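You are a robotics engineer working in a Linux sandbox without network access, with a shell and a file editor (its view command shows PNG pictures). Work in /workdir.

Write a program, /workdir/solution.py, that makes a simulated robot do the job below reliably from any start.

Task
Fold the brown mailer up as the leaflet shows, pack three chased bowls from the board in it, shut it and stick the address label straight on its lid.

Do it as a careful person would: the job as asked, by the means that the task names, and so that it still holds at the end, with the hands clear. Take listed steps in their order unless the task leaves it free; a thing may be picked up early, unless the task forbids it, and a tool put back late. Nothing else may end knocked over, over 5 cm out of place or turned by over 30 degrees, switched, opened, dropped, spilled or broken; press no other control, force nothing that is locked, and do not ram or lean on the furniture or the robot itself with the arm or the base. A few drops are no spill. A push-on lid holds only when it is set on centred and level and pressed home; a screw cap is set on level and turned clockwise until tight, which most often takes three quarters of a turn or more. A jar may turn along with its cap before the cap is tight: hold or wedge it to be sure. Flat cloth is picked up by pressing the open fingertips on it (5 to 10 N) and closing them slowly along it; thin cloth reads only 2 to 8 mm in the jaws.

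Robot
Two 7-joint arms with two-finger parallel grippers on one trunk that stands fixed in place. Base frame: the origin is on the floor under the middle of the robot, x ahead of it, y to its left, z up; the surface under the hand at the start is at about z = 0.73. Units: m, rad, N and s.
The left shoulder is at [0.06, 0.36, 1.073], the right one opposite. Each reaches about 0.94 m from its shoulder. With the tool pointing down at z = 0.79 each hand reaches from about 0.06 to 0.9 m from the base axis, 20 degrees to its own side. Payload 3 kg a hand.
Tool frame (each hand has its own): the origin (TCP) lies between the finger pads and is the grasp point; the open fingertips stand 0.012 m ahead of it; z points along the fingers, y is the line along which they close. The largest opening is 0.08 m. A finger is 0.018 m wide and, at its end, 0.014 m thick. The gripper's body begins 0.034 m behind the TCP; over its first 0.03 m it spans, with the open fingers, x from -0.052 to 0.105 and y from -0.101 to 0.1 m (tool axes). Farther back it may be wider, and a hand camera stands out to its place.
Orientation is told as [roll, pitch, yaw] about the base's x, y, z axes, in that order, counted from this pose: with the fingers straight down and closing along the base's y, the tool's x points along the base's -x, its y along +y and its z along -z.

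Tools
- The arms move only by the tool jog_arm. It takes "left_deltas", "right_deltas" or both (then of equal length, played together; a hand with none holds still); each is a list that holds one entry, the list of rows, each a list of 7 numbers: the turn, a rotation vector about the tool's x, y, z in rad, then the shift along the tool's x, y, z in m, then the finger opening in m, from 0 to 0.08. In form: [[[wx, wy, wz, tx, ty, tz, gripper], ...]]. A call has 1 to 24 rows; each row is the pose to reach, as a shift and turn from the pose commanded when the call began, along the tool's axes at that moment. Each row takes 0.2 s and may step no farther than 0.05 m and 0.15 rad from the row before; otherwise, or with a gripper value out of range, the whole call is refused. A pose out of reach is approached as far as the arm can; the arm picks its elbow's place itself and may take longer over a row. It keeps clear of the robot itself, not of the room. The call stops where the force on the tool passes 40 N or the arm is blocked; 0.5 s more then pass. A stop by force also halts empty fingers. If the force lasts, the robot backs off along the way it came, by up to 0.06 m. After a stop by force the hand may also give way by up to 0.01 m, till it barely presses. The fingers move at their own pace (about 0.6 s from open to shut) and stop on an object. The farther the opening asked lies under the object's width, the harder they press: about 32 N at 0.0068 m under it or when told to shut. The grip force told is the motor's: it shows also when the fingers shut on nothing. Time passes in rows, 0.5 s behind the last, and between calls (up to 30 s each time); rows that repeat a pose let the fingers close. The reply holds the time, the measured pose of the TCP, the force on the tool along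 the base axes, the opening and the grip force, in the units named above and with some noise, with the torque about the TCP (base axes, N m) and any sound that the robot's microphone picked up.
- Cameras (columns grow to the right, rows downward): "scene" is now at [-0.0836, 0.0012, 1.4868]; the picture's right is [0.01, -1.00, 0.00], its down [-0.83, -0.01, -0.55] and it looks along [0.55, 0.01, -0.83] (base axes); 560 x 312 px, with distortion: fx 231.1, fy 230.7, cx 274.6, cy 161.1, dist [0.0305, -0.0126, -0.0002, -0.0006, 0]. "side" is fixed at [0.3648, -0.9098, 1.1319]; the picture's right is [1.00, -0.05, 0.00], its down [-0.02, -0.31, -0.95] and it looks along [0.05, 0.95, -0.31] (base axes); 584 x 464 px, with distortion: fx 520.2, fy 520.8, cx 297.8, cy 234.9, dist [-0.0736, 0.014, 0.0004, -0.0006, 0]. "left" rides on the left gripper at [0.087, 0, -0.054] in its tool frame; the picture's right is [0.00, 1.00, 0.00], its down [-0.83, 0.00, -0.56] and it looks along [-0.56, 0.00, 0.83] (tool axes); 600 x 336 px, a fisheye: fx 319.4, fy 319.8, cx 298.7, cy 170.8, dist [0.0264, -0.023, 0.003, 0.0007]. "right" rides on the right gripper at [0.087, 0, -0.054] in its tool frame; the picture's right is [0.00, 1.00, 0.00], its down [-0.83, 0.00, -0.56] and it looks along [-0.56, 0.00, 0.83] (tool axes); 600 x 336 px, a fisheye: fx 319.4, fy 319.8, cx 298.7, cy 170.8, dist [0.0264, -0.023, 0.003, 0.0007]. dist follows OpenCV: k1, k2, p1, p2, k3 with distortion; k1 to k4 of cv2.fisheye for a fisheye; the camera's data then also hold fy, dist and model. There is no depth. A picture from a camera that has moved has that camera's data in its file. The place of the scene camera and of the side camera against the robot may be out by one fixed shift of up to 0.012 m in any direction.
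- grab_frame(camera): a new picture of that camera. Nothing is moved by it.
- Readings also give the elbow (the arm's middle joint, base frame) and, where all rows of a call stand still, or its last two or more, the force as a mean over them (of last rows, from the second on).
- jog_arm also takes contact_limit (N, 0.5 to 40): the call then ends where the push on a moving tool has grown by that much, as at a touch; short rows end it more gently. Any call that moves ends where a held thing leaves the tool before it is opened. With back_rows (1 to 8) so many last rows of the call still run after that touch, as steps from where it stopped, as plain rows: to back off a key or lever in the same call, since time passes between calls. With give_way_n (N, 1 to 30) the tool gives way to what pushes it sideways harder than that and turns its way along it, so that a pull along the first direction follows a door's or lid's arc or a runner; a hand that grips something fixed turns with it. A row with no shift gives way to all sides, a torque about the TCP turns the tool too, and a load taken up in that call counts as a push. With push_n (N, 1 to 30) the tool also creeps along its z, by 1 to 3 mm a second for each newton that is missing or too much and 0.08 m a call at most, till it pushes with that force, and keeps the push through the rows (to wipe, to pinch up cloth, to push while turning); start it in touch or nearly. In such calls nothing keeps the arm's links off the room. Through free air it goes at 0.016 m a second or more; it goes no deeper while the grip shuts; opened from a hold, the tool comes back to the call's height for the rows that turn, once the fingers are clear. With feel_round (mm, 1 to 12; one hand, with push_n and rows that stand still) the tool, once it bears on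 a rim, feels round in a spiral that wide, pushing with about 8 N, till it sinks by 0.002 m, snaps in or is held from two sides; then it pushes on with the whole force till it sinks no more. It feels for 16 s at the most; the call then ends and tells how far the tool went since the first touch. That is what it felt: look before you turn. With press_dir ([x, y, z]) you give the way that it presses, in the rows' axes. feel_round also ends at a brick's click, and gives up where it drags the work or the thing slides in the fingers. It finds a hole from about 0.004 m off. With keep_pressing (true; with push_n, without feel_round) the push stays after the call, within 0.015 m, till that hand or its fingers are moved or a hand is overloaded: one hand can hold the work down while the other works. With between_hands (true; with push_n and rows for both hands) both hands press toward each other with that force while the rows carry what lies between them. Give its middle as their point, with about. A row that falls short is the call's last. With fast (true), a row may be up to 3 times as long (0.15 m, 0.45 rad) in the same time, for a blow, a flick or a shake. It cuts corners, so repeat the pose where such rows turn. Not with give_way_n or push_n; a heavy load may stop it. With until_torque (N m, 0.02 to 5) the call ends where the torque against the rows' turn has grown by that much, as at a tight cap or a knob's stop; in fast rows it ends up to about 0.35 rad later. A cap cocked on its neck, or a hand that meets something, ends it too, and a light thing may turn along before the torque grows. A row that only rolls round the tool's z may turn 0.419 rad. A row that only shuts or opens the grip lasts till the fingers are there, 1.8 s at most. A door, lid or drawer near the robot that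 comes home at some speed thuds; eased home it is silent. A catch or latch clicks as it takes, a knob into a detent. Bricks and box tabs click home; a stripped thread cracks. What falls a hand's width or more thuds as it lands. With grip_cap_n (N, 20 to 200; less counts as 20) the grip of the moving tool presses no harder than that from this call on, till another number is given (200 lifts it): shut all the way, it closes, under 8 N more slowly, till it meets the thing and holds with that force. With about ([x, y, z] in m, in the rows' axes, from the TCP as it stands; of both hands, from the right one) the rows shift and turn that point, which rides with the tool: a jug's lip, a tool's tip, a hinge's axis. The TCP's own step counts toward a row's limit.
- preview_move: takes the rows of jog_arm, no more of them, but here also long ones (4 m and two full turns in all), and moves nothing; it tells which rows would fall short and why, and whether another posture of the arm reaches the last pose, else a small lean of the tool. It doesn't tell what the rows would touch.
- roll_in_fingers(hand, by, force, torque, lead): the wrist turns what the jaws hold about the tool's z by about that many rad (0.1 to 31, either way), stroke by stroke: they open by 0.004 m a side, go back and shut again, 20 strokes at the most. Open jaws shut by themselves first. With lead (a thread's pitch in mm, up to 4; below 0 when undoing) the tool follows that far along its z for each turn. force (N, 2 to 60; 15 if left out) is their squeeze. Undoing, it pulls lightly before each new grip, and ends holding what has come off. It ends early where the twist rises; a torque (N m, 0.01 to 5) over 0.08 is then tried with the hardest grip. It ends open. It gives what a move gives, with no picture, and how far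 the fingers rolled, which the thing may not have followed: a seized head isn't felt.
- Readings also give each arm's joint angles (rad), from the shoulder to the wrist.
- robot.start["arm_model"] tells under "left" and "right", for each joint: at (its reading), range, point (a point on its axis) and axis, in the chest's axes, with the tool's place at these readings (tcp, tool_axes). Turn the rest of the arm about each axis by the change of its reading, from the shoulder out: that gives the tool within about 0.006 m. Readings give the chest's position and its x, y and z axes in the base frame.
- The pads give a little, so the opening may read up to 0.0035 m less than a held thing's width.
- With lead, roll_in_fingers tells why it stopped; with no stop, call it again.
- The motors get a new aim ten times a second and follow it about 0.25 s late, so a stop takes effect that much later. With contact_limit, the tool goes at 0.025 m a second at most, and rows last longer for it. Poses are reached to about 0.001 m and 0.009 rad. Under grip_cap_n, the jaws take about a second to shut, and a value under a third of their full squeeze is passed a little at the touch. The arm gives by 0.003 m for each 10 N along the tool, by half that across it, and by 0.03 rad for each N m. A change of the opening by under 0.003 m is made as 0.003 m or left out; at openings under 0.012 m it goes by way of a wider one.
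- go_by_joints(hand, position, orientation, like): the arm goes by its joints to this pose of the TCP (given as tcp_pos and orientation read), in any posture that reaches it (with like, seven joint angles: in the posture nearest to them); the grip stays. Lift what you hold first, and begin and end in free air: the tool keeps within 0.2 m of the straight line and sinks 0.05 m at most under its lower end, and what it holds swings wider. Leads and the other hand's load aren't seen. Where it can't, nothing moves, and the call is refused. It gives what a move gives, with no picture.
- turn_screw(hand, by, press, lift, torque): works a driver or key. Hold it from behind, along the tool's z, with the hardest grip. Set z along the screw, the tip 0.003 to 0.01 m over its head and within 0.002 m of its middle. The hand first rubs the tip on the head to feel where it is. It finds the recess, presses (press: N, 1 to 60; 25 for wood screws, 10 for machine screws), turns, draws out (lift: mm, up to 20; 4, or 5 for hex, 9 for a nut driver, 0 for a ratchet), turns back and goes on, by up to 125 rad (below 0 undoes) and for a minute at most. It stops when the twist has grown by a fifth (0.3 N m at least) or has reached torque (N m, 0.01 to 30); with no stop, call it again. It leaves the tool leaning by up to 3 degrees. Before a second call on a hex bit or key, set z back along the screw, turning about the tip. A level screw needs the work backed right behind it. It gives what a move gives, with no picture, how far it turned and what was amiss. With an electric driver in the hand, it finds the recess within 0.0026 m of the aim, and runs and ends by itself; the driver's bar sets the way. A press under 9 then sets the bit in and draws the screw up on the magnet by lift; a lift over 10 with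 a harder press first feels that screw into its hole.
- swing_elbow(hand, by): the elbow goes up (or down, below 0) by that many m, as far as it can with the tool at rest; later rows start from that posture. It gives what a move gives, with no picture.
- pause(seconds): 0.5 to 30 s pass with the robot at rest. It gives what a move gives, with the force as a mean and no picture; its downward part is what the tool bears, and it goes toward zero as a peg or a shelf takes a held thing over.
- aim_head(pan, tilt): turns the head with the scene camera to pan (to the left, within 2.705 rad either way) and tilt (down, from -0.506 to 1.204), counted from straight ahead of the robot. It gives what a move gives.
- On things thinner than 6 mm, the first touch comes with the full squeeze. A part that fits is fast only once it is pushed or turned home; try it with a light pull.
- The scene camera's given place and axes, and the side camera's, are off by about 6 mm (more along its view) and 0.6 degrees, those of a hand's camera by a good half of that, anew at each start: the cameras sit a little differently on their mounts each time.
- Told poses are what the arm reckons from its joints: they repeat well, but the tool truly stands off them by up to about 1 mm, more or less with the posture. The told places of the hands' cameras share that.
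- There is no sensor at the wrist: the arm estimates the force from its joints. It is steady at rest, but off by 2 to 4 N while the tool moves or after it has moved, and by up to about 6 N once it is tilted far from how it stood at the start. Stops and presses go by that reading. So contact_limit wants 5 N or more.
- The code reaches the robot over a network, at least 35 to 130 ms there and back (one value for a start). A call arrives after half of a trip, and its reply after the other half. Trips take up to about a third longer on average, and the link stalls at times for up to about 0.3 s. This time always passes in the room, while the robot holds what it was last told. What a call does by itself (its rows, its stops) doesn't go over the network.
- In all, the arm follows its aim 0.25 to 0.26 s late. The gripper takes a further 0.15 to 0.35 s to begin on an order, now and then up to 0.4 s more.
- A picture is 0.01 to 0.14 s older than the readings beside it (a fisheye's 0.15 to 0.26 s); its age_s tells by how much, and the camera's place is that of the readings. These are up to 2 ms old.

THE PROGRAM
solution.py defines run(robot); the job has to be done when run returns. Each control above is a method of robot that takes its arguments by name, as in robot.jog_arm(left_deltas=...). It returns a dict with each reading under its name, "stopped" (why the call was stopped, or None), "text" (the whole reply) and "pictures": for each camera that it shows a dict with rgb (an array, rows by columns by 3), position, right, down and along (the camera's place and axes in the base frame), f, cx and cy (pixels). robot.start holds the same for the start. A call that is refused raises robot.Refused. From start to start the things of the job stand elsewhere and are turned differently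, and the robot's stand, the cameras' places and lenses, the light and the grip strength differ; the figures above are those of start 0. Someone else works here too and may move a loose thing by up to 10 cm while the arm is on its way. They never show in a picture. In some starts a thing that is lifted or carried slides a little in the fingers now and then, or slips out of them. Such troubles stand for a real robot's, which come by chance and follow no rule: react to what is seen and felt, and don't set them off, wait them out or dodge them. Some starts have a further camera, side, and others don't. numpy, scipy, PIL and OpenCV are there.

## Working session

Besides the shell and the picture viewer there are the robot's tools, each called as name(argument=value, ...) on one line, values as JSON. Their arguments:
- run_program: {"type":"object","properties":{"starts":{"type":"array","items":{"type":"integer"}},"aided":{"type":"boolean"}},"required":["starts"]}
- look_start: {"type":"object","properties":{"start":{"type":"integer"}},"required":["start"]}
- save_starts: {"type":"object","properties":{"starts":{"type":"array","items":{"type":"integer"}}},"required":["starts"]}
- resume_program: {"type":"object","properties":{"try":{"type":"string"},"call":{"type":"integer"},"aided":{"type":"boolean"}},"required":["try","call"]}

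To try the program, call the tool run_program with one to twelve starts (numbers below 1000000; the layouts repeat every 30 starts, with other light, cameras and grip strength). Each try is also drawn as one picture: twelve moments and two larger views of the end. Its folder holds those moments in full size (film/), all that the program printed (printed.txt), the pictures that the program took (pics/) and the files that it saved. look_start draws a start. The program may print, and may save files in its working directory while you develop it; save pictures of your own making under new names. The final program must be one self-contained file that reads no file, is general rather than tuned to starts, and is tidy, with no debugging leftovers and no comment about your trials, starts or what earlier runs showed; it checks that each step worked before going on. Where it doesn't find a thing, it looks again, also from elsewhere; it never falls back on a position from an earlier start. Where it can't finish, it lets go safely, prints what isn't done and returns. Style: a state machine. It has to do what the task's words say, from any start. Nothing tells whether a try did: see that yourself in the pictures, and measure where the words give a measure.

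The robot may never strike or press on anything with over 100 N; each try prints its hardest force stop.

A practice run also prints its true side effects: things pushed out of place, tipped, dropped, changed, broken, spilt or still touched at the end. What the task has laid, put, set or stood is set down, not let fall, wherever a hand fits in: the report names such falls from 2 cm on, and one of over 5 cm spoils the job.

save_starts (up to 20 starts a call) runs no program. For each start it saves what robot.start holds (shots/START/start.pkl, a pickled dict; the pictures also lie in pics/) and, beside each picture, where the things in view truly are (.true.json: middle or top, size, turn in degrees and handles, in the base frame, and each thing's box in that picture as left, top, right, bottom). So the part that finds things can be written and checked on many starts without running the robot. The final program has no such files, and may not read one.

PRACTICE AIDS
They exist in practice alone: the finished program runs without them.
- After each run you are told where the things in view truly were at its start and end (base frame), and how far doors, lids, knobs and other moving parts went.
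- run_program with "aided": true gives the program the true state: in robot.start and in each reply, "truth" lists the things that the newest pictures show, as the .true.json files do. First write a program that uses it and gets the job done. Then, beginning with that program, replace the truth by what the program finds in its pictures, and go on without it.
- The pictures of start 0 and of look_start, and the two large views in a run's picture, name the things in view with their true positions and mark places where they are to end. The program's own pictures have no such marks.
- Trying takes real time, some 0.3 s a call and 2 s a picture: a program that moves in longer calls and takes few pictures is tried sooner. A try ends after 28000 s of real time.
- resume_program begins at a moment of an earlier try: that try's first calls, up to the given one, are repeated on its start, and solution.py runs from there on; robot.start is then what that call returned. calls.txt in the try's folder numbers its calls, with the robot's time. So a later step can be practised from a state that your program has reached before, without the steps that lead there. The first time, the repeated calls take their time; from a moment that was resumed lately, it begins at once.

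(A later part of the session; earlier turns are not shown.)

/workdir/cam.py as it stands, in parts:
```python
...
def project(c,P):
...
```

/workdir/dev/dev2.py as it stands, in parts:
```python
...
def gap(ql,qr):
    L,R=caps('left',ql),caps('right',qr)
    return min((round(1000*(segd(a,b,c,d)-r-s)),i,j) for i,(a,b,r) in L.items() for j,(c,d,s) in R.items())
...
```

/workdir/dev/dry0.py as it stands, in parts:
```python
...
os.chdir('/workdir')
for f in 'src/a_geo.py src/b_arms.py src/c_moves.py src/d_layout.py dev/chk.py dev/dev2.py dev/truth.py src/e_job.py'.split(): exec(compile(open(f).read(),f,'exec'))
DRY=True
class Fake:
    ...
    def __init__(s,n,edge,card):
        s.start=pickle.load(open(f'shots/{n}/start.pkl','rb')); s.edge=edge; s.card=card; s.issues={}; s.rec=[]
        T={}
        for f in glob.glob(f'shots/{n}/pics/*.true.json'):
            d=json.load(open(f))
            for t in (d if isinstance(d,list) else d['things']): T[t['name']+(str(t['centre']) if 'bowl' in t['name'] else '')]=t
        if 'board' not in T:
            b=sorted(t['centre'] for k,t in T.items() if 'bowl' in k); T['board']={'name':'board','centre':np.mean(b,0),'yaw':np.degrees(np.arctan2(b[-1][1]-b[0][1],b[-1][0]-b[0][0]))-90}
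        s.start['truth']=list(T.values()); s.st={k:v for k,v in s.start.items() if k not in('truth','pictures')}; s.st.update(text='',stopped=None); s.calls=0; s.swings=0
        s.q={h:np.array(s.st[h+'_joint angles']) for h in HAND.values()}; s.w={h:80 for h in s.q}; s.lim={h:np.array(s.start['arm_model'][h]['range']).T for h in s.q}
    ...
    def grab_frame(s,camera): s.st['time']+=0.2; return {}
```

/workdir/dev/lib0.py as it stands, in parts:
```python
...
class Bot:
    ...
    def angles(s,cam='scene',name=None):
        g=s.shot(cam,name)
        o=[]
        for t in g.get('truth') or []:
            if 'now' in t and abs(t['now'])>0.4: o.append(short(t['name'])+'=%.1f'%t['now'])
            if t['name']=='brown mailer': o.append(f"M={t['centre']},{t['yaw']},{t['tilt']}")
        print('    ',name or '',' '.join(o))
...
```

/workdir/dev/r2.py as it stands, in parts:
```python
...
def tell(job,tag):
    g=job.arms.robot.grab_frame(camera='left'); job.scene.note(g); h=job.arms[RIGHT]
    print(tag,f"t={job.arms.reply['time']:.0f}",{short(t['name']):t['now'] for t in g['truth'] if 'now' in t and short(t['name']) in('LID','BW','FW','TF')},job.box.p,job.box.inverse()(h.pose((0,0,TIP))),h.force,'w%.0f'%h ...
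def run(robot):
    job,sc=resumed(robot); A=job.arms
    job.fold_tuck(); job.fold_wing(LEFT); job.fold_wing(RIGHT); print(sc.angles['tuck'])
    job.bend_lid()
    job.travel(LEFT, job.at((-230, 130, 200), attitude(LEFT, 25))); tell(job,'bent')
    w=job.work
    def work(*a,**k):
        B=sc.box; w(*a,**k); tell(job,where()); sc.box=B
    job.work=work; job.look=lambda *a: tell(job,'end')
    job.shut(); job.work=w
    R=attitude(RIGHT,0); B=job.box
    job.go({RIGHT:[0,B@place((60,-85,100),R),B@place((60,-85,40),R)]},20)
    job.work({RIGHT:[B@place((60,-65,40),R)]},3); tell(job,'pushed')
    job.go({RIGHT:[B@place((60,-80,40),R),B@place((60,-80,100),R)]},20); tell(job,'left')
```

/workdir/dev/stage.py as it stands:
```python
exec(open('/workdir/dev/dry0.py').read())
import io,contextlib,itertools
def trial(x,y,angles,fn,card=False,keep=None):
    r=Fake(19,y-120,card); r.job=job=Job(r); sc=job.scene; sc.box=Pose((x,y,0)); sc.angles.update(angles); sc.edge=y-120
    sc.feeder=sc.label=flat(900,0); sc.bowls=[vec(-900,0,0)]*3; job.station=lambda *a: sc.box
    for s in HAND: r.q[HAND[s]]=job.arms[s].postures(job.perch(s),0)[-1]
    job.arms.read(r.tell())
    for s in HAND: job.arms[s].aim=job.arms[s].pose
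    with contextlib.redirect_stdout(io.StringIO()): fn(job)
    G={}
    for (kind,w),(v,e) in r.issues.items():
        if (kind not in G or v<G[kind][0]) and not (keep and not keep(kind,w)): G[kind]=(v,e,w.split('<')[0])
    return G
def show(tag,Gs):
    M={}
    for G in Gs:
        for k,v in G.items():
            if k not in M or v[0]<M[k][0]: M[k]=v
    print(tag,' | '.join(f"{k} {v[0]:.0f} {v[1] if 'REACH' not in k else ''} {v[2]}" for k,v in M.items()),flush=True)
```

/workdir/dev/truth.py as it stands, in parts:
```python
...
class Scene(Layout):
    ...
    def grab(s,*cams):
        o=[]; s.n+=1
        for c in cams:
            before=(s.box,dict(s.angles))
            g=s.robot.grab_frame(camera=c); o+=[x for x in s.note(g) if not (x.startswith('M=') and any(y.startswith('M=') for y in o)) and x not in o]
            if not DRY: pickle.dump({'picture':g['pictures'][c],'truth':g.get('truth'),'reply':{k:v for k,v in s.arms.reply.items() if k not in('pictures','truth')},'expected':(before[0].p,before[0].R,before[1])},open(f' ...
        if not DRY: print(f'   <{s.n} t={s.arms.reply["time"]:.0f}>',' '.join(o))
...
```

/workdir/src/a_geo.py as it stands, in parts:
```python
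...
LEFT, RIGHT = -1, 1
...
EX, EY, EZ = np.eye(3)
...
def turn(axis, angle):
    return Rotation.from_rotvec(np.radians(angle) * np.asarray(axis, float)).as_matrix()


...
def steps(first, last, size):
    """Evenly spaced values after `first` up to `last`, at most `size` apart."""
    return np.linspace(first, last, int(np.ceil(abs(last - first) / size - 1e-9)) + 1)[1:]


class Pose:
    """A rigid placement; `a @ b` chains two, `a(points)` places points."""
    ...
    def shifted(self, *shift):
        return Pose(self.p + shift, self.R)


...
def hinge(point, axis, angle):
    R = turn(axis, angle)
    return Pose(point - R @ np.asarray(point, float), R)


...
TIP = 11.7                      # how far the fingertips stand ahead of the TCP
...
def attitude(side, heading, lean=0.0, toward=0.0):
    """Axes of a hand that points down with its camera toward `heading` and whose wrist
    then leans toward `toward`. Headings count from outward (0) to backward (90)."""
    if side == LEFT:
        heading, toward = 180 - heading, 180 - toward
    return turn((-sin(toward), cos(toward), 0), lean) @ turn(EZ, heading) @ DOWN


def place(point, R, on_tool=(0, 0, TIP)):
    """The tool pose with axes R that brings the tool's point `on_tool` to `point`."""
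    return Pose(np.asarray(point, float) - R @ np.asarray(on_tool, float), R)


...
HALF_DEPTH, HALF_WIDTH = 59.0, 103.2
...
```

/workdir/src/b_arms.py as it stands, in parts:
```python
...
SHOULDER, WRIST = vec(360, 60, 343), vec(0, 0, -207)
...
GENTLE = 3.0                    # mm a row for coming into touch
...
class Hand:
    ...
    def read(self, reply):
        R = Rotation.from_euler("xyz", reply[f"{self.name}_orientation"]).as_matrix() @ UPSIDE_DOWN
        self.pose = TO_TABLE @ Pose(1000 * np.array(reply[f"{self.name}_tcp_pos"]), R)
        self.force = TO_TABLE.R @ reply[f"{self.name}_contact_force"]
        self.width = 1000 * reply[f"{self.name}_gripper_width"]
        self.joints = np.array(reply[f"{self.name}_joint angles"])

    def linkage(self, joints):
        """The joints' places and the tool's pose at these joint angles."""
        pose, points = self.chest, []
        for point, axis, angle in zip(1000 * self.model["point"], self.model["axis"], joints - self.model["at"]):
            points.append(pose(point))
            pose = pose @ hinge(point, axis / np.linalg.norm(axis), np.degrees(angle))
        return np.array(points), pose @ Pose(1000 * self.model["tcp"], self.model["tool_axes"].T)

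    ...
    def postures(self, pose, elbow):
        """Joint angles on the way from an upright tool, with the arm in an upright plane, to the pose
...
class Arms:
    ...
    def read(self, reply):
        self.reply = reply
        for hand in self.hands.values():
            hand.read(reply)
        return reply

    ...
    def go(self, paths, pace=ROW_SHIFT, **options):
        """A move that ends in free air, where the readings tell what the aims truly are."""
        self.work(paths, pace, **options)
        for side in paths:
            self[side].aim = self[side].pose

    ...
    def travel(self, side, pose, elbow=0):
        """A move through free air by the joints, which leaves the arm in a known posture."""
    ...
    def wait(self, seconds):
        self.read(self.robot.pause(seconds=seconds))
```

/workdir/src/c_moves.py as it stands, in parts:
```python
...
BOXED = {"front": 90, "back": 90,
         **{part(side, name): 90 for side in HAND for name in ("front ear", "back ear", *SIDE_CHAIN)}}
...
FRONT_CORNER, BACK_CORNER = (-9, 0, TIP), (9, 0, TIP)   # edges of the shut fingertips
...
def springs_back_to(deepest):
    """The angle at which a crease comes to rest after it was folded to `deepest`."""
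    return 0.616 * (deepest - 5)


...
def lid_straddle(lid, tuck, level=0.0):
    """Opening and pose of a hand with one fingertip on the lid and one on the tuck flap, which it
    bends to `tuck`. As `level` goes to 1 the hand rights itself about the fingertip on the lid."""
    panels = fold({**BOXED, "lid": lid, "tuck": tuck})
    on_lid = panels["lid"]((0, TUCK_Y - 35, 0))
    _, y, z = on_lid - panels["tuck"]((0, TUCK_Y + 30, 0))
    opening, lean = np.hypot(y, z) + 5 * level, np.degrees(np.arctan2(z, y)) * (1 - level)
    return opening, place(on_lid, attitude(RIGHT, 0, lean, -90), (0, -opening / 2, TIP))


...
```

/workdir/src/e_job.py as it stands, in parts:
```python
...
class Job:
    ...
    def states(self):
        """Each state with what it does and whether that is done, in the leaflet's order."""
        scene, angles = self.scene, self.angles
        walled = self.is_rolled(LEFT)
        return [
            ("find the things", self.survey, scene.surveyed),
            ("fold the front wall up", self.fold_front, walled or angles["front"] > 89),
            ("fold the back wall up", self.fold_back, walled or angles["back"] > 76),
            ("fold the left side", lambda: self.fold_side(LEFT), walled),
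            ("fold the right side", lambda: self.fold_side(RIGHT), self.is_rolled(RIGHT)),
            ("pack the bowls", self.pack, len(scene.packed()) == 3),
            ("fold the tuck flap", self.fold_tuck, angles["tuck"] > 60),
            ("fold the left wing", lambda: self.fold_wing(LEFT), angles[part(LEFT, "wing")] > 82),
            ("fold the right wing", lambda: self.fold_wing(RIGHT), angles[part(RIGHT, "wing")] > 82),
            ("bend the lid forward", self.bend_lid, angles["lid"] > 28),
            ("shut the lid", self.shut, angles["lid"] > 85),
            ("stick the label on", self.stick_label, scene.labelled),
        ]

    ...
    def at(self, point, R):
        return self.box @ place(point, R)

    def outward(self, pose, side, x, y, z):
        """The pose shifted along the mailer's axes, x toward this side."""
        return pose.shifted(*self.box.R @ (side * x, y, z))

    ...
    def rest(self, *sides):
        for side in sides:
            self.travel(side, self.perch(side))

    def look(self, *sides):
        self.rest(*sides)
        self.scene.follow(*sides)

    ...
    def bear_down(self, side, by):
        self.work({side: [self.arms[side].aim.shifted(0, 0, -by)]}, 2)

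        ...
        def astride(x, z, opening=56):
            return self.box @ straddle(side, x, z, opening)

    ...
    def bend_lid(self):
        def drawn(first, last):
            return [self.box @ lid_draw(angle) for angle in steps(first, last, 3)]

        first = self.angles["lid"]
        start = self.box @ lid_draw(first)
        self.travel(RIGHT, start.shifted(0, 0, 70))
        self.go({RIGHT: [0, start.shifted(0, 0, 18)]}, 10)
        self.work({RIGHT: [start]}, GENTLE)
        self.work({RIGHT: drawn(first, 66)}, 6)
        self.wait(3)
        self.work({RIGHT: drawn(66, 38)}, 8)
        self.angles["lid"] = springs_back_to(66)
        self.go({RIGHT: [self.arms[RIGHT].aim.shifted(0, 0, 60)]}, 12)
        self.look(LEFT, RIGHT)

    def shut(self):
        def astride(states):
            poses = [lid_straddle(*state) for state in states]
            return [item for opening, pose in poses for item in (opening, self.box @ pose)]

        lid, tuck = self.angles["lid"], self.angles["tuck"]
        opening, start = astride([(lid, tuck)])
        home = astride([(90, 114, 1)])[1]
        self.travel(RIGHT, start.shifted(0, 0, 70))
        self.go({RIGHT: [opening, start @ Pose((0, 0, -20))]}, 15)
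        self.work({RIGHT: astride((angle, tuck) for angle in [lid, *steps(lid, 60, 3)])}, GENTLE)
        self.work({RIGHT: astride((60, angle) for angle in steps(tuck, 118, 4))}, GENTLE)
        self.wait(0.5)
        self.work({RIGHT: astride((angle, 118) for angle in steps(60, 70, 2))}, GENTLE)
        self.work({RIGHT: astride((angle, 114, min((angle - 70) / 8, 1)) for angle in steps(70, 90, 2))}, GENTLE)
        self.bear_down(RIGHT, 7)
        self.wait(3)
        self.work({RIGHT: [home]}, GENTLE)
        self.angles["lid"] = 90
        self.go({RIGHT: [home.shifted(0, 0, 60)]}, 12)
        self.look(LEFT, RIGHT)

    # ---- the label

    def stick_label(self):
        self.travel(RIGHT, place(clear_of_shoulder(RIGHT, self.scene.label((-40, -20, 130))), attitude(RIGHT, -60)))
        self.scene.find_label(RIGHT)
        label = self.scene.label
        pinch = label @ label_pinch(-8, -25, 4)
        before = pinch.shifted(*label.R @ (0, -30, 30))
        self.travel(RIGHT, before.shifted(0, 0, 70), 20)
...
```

```bash
cd /workdir; python3 - <<'E'
s=open('src/e_job.py').read()
a=s.index('        lid, tuck = self.angles["lid"], self.angles["tuck"]'); b=s.index('    # ---- the label')
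s=s[:a]+'''        tuck = self.angles["tuck"]
        opening, start = astride([(60, tuck)])
        home = astride([(90, 114, 1)])[1]
        backstop = self.box @ place((0, HALF_DEPTH - 1, 46), attitude(LEFT, 90, 25, 90), FRONT_CORNER)
        behind = self.outward(backstop, LEFT, 0, 22, 0)
        self.travel(LEFT, self.outward(behind, LEFT, 150, 20, 120))
        self.go({LEFT: [70, self.outward(behind, LEFT, 0, 20, 60), behind]}, 25)
        self.work({LEFT: [backstop]}, GENTLE)
        self.travel(RIGHT, self.outward(start, RIGHT, 0, -15, 80))
        self.go({RIGHT: [opening, start.shifted(0, 0, 50)]}, 15)
        self.work({RIGHT: [start]}, 4)
        self.work({RIGHT: astride((60, angle) for angle in steps(tuck, 122, 4))}, GENTLE)
        self.wait(0.5)
        self.work({RIGHT: astride((angle, 182 - angle) for angle in steps(60, 70, 2))}, GENTLE)
        self.work({RIGHT: astride((angle, 114, min((angle - 70) / 8, 1)) for angle in steps(70, 90, 2))}, GENTLE)
        self.bear_down(RIGHT, 7)
        self.wait(3)
        self.work({RIGHT: [home]}, GENTLE)
        self.angles["lid"] = 90
        self.go({RIGHT: [self.outward(home, RIGHT, 0, -10, 70)], LEFT: [behind]}, 12)
        self.rest(RIGHT)
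        self.go({LEFT: [self.outward(behind, LEFT, 100, 0, 120)]})
        self.look(LEFT, RIGHT)

'''+s[b:]
s=s.replace("drawn(first, 66)","drawn(first, 78)").replace("drawn(66, 38)","drawn(78, 45)").replace("springs_back_to(66)","springs_back_to(78)").replace('angles["lid"] > 28','angles["lid"] > 36')
open('src/e_job.py','w').write(s)
E
python3 - <<'E'
exec(open('/workdir/dev/stage.py').read())
for y in (470,500,570):
  show('shut %d'%y,[trial(x,y,{**BOXED,'tuck':72,'lid':45,'left wing':88,'right wing':88},lambda j:j.shut(),True) for x in(-40,40)])
E
```

```text
shut 470 gap -51 fork/l7 shut:14 | hands -16 block/body shut:19 | card left 1 back:tip shut:24
shut 500 gap -58 fork/l7 shut:14 | hands -16 block/body shut:19 | card left 1 back:tip shut:24
shut 570 gap -75 fork/l7 shut:14 | hands -16 block/body shut:19 | card left 1 back:tip shut:24 | REACH left -12  shut:11
```

```bash
cd /workdir; cat > dev/o2.py <<'E'
exec(open('/workdir/dev/stage.py').read())
r=Fake(19,400,False); job=Job(r); A=job.arms
def ev(bx,bl,bt,be,rx,rl,re,Ys=(470,570)):
    worst=[999,999,0,9]
    for y in Ys:
      for x in (-30,30):
        B=Pose((x,y,0)); Rb=attitude(LEFT,90,bl,bt)
        pl=B@place((bx,58,46),Rb,FRONT_CORNER); ql=A[LEFT].postures(pl,be)[-1]
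        worst[2]=max(worst[2],np.linalg.norm(A[LEFT].linkage(ql)[1].p-pl.p)); worst[3]=min(worst[3],np.minimum(ql-A[LEFT].limits[0],A[LEFT].limits[1]-ql).min())
        for st in ((60,72),(72,114,.25)):
            o,p=lid_straddle(*st); tip=p((0,0,TIP)); p=B@Pose((rx,0,0))@hinge(tip,EY,rl)@p
            qr=A[RIGHT].postures(p,re)[-1]
            worst[0]=min(worst[0],gap(ql,qr)[0]); worst[1]=min(worst[1],hh(pl,80,p,o)[0])
    return np.round(worst,2)
for a in [(-45,25,90,0,0,0,0),(-45,25,90,25,0,0,0),(-45,25,90,-25,0,0,0),(-45,25,60,0,0,0,0),(-45,25,60,25,0,0,0),(-45,25,60,25,0,15,0),(-45,20,45,25,0,15,0),(-45,20,45,0,0,15,0),(-45,20,45,25,0,15,20),(-45,25,45,35,0,20,0),(-45,15,90,25,0,20,0)]: print(a,ev(*a),flush=True)
E
python3 dev/o2.py
```

```text
(-45, 25, 90, 0, 0, 0, 0) [-48.    9.    0.    0.6]
(-45, 25, 90, 25, 0, 0, 0) [-10.    9.    0.    0.5]
(-45, 25, 90, -25, 0, 0, 0) [-77.    9.    0.    0.4]
(-45, 25, 60, 0, 0, 0, 0) [-22.   12.2   0.    0.5]
(-45, 25, 60, 25, 0, 0, 0) [11.  12.2  0.   0.6]
(-45, 25, 60, 25, 0, 15, 0) [47.  11.9  0.   0.6]
(-45, 20, 45, 25, 0, 15, 0) [34.   0.3  0.   0.7]
(-45, 20, 45, 0, 0, 15, 0) [18.   0.3  0.   0.4]
(-45, 20, 45, 25, 0, 15, 20) [34.   0.3  0.   0.7]
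(-45, 25, 45, 35, 0, 20, 0) [32.   6.4  0.   0.6]
(-45, 15, 90, 25, 0, 20, 0) [-19.    0.9   0.    0.6]
```

```bash
cd /workdir; python3 - <<'E'
s=open('src/c_moves.py').read()
s=s.replace("    return opening, place(on_lid, attitude(RIGHT, 0, lean, -90), (0, -opening / 2, TIP))\n",
"""    return opening, place(on_lid + (4, 0, 0), attitude(RIGHT, 0, lean, -90) @ turn(EY, -14), (8, -opening / 2, TIP))


def backstop():
    \"\"\"The open left hand behind the back wall, clear of a right hand that works on the lid.\"\"\"
    return place((0, HALF_DEPTH - 1, 46), turn(EY, -12) @ attitude(LEFT, 90, 23, 90), (-9, 47, TIP))
""")
open('src/c_moves.py','w').write(s)
s=open('src/e_job.py').read()
a=s.index('        backstop = self.box @ place('); b=s.index('    # ---- the label')
s=s[:a]+'''        stop = self.box @ backstop()
        behind = self.outward(stop, LEFT, 0, 22, 0)
        self.travel(LEFT, self.outward(behind, LEFT, 130, 0, 130), 25)
        self.go({LEFT: [80, self.outward(behind, LEFT, 20, 10, 70), behind]}, 25)
        self.work({LEFT: [stop]}, GENTLE)
        self.travel(RIGHT, self.outward(start, RIGHT, 20, -15, 90))
        self.go({RIGHT: [opening, start.shifted(0, 0, 50)]}, 15)
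        self.work({RIGHT: [start]}, 4)
        self.work({RIGHT: astride((60, angle) for angle in steps(tuck, 122, 4))}, GENTLE)
        self.wait(0.5)
        self.work({RIGHT: astride((angle, 182 - angle) for angle in steps(60, 70, 2))}, GENTLE)
        self.work({RIGHT: astride([(72, 114, 0.25), (74, 114, 0.45)])}, GENTLE)
        self.go({LEFT: [behind, self.outward(behind, LEFT, 30, 25, 30), self.outward(behind, LEFT, 170, 10, 60)]}, 25)
        self.work({RIGHT: astride((angle, 114, min((angle - 70) / 8, 1)) for angle in steps(74, 90, 2))}, GENTLE)
        self.bear_down(RIGHT, 7)
        self.wait(3)
        self.work({RIGHT: [home]}, GENTLE)
        self.angles["lid"] = 90
        self.go({RIGHT: [home.shifted(0, 0, 70)]}, 12)
        self.look(RIGHT, LEFT)

'''+s[b:]
open('src/e_job.py','w').write(s)
s=open('dev/r2.py').read()
s=s.replace("    job.travel(LEFT, job.at((-230, 130, 200), attitude(LEFT, 25))); tell(job,'bent')\n","")
s=s.replace("g=job.arms.robot.grab_frame(camera='left')","g=job.arms.robot.grab_frame(camera='scene')")
s=s.replace("job.shut(); job.work=w","job.shut(); job.work=w; job.rest(RIGHT,LEFT)")
open('dev/r2.py','w').write(s)
E
python3 - <<'E'
exec(open('/workdir/dev/stage.py').read())
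p=backstop(); print(p((-9,47,TIP)),p((-9,-47,TIP)),p(WRIST)); o,p=lid_straddle(60,72); print(p((9,-o/2,TIP)),p((-9,-o/2,TIP)),p(WRIST))
for y in (470,570):
  show('shut %d'%y,[trial(x,y,{**BOXED,'tuck':72,'lid':45,'left wing':88,'right wing':88},lambda j:j.shut(),True) for x in(-40,40)])
E
```

```text
[ 0. 58. 46.] [-91.9  58.   26.5] [-87.1 151.7 229.7]
[ 5.  -9.  95.5] [-12.5  -9.2  99.8] [ 49.1 -47.  308.2]
shut 470 elbow -459  shut:20 | limit right 0 j6 shut:18
shut 570 
```

```bash
cd /workdir; dev/mk2 r2.py
```

```text
(no output)
```

resume_program(try="058_start19", call=310, aided=true)

```text
start 19: the program ran to its end; ended at 745 s after 110 calls; force stops 0; side effects: none; picture: runs/066_start19/film.png
truly, at the start (base frame, m): brown mailer middle [0.546, 0.001, 0.731], turned -90.0 degrees; chased bowl middle [0.619, 0.35, 0.751], turned -71.0 degrees; brown mailer inside top [0.55, 0.001, 0.733], turned -90.0 degrees; chased bowl middle [0.529, 0.318, 0.751], turned -71.0 degrees; chased bowl middle [0.709, 0.381, 0.751], turned -71.0 degrees; address label middle [0.528, -0.323, 0.805], turned -92.0 degrees; brown mailer right front ear middle [0.462, -0.125, 0.731], turned to -0.0 degrees (shut 90.0, open 0.0); brown mailer front wall middle [0.461, 0.001, 0.731], turned to 0.0 degrees (shut 90.0, open 0.0); brown mailer right outer wall middle [0.546, -0.129, 0.731], turned to -0.0 degrees (shut 90.0, open 0.0); brown mailer right wall top middle [0.546, -0.159, 0.731], turned to 0.0 degrees (shut 90.0, open 0.0); brown mailer right inner wall middle [0.546, -0.188, 0.731], turned to 0.0 degrees (shut 90.0, open 0.0); brown mailer right back ear middle [0.631, -0.125, 0.731], turned to 0.0 degrees (shut 90.0, open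 0.0); brown mailer back wall middle [0.632, 0.001, 0.731], turned to -0.0 degrees (shut 90.0, open 0.0); brown mailer left front ear middle [0.462, 0.127, 0.731], turned to -0.0 degrees (shut 90.0, open 0.0); brown mailer left outer wall middle [0.546, 0.131, 0.731], turned to -0.0 degrees (shut 90.0, open 0.0); board middle [0.619, 0.35, 0.735], turned -71.0 degrees
truly, at the end (base frame, m): brown mailer middle [0.518, 0.008, 0.731], turned -86.0 degrees; chased bowl middle [0.544, -0.034, 0.744], turned -62.0 degrees; brown mailer inside top [0.522, 0.009, 0.733], turned -86.0 degrees; chased bowl middle [0.539, 0.058, 0.744], turned -78.0 degrees; chased bowl middle [0.505, 0.007, 0.744], turned -67.0 degrees; address label middle [0.528, -0.323, 0.805], turned -92.0 degrees; brown mailer front wall middle [0.459, 0.004, 0.758], turned to 89.7 degrees (shut 90.0, open 0.0); brown mailer tuck flap middle [0.462, 0.004, 0.758], turned to 88.4 degrees (shut 90.0, open 0.0); brown mailer right front ear middle [0.492, -0.094, 0.757], turned to 89.5 degrees (shut 90.0, open 0.0); brown mailer right wall top middle [0.525, -0.092, 0.784], turned to 91.7 degrees (shut 90.0, open 0.0); brown mailer lid middle [0.519, 0.008, 0.783], turned to 91.1 degrees (shut 90.0, open 0.0); brown mailer right lid wing middle [0.524, -0.084, 0.763], turned to 88.9 degrees (shut 90.0, open 0.0); brown mailer right inner wall middle [0.525, -0.088, 0.758], turned to 87.6 degrees (shut 90.0, open 0.0); brown mailer right outer wall middle [0.525, -0.095, 0.758], turned to 89.5 degrees (shut 90.0, open 0.0); brown mailer back wall middle [0.576, 0.012, 0.758], turned to 90.8 degrees (shut 90.0, open 0.0); brown mailer left wall top middle [0.511, 0.108, 0.785], turned to 89.5 degrees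 (shut 90.0, open 0.0)
truly, parts that move: brown mailer right front ear turns from 90 (shut) to 0 (open) degrees: -0 at the start, -0 to 89.5 on the way, 89.5 at the end; brown mailer front wall turns from 90 (shut) to 0 (open) degrees: 0 at the start, 0 to 89.9 on the way, 89.7 at the end; brown mailer right outer wall turns from 90 (shut) to 0 (open) degrees: -0 at the start, -0 to 90.4 on the way, 89.5 at the end; brown mailer right wall top turns from 90 (shut) to 0 (open) degrees: 0 at the start, 0 to 92.8 on the way, 91.7 at the end; brown mailer right inner wall turns from 90 (shut) to 0 (open) degrees: 0 at the start, 0 to 88.3 on the way, 87.6 at the end; brown mailer right back ear turns from 90 (shut) to 0 (open) degrees: 0 at the start, 0 to 0 on the way, 0 at the end; brown mailer back wall turns from 90 (shut) to 0 (open) degrees: -0 at the start, -0 to 91.4 on the way, 90.8 at the end; brown mailer left front ear turns from 90 (shut) to 0 (open) degrees: -0 at the start, -0 to -0 on the way, -0 at the end
   <1 t=551> M=-3,506,y1 d=0,0,0 FW=90
   <2 t=597> M=-4,505,y1 d=-1,-1,0 L=[327.4  17.3  75. ] y-3.0 t0
   <3 t=633> M=-5,506,y1 d=-1,1,0 L=[328.3  16.3  75. ] y-3.0 t0
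   <4 t=670> M=-5,507,y1 d=0,1,0 L=[328.3  15.3  75. ] y-3.0 t0
73.8
   <5 t=693> M=-7,512,y1 d=-2,5,0 L=[330.2  10.2  75. ] y-3.0 t0 LID=44
shut:12 t=703 {'BW': 91.3, 'LID': 44.1, 'FW': 89.9, 'TF': 73.7} [ -7. 511.   0.] [ 160.3 -116.9  235.1] [0.5 0.2 1.7] w0
shut:15 t=710 {'TF': 78.8, 'LID': 57.6, 'BW': 91.1, 'FW': 89.9} [ -7. 511.   0.] [ -3.7 -35.2  96.7] [ 0.5 -1.1  3.3] w54
shut:16 t=713 {'TF': 124.4, 'LID': 58.8, 'BW': 90.9, 'FW': 89.9} [ -6. 511.   0.] [ -4.8 -25.6  91.5] [ 2.5 -4.4  3.4] w33
shut:18 t=717 {'TF': 115.5, 'LID': 67.8, 'BW': 91.2, 'FW': 89.9} [ -7. 511.   0.] [ -4.4 -32.7  75.6] [ 0.6 -2.7  4.3] w39
shut:19 t=718 {'TF': 107.3, 'LID': 70.9, 'BW': 91.4, 'FW': 89.9} [ -7. 511.   0.] [ -4.5 -35.2  74.6] [ 1.7 -2.2  5.6] w40
shut:21 t=724 {'TF': 91.5, 'LID': 88.1, 'FW': 89.1, 'BW': 91.3} [ -7. 510.   0.] [ -4.8 -39.8  58.9] [ 1.7 -0.3  5.7] w42
bear_down:1<shut:22 t=725 {'LID': 91.1, 'TF': 88.4, 'FW': 89.2, 'BW': 91.2} [ -7. 510.   0.] [ -4.9 -39.6  54.8] [ 3.6 -2.4 11.6] w42
shut:24 t=730 {'LID': 91.2, 'TF': 88.3, 'FW': 89.3, 'BW': 91.1} [ -7. 510.   0.] [ -4.4 -39.5  57.4] [ 2.5 -0.1  0.7] w43
end t=732 {'LID': 91.2, 'FW': 89.3, 'TF': 88.3, 'BW': 91.1} [ -7. 510.   0.] [ -4.6 -40.2 128.1] [ 1.2 -0.5 -0.5] w43
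pushed t=743 {'FW': 89.7, 'TF': 88.4, 'LID': 91.1, 'BW': 90.8} [ -8. 518.   0.] [ 57.9 -74.6  40.4] [ 2.6 -0.5  3.1] w0
left t=745 {'FW': 89.7, 'TF': 88.4, 'LID': 91.1, 'BW': 90.8} [ -8. 518.   0.] [ 57.7 -90.6 100.6] [ 1.6 -0.1 -0.2] w0
```

```bash
cd /workdir; sed -i 's/steps(tuck, 122, 4)/steps(tuck, 118, 4)/; s/(angle, 182 - angle)/(angle, 179 - angle)/' src/e_job.py; cat cam.py | head -30; python3 - <<'E'
import pickle,numpy as np,cv2
from cam import *
ims=[]
for n in range(30):
    s=pickle.load(open(f'shots/{n}/start.pkl','rb')); p=s['pictures']['scene']
    Y,X=np.meshgrid(np.arange(900,130,-5),np.arange(-600,600,5),indexing='ij')
    uv=project(p,np.stack([Y,-X,0*X+730],-1).reshape(-1,3)/1000.)
    uv=np.asarray(uv[0] if isinstance(uv,tuple) else uv).reshape(*X.shape,-1)[...,:2].astype(np.float32)
    im=cv2.remap(np.array(p['rgb']),uv,None,cv2.INTER_LINEAR); im=(255*(im/255.)**.75).astype(np.uint8)
    cv2.putText(im,str(n),(2,12),0,.45,(255,255,0),1); ims.append(im)
cv2.imwrite('v/m.png',np.vstack([np.hstack(ims[i:i+5]) for i in range(0,30,5)])[...,::-1])
E
```

```text
import numpy as np, cv2
def project(c,P):
    P=np.asarray(P,float)-c['position']
    X=P@c['right'];Y=P@c['down'];Z=P@c['along']
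    d=c['dist']
    if c['model']=='fisheye':
        r=np.hypot(X,Y)+1e-12; th=np.arctan2(r,Z); t2=th*th
        td=th*(1+t2*(d[0]+t2*(d[1]+t2*(d[2]+t2*d[3]))))
        x=X/r*td;y=Y/r*td
    else:
        x=X/Z;y=Y/Z;r2=x*x+y*y
        k=1+r2*(d[0]+r2*(d[1]+r2*d[4]))
        x,y=x*k+2*d[2]*x*y+d[3]*(r2+2*x*x), y*k+d[2]*(r2+2*y*y)+2*d[3]*x*y
    return np.stack([c['f']*x+c['cx'],c['fy']*y+c['cy']],-1)
def ortho(c,o,ex,ey,xr,yr,res):
    xs=np.arange(xr[0],xr[1],res); ys=np.arange(yr[1],yr[0],-res)
    P=np.asarray(o)+xs[None,:,None]*np.asarray(ex)+ys[:,None,None]*np.asarray(ey)
    uv=project(c,P).astype(np.float32)
    return cv2.remap(c['rgb'],uv[...,0],uv[...,1],cv2.INTER_CUBIC)
def grid(im,xr,yr,res,step=10,major=50):
    im=im[...,::-1].copy()
    for x in range(int(np.ceil(xr[0]*1000/step))*step,int(xr[1]*1000),step):
        u=int(round((x/1000-xr[0])/res)); cv2.line(im,(u,0),(u,im.shape[0] if x%major==0 else 10),(255,255,0),1)
        if x%(2*step)==0: cv2.putText(im,str(x),(u-14,24),0,0.4,(0,255,255),1)
    for y in range(int(np.ceil(yr[0]*1000/step))*step,int(yr[1]*1000),step):
        v=int(round((yr[1]-y/1000)/res)); cv2.line(im,(0,v),(im.shape[1] if y%major==0 else 10,v),(255,255,0),1)
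        if y%(2*step)==0: cv2.putText(im,str(y),(12,v+4),0,0.4,(0,255,255),1)
    return im
```

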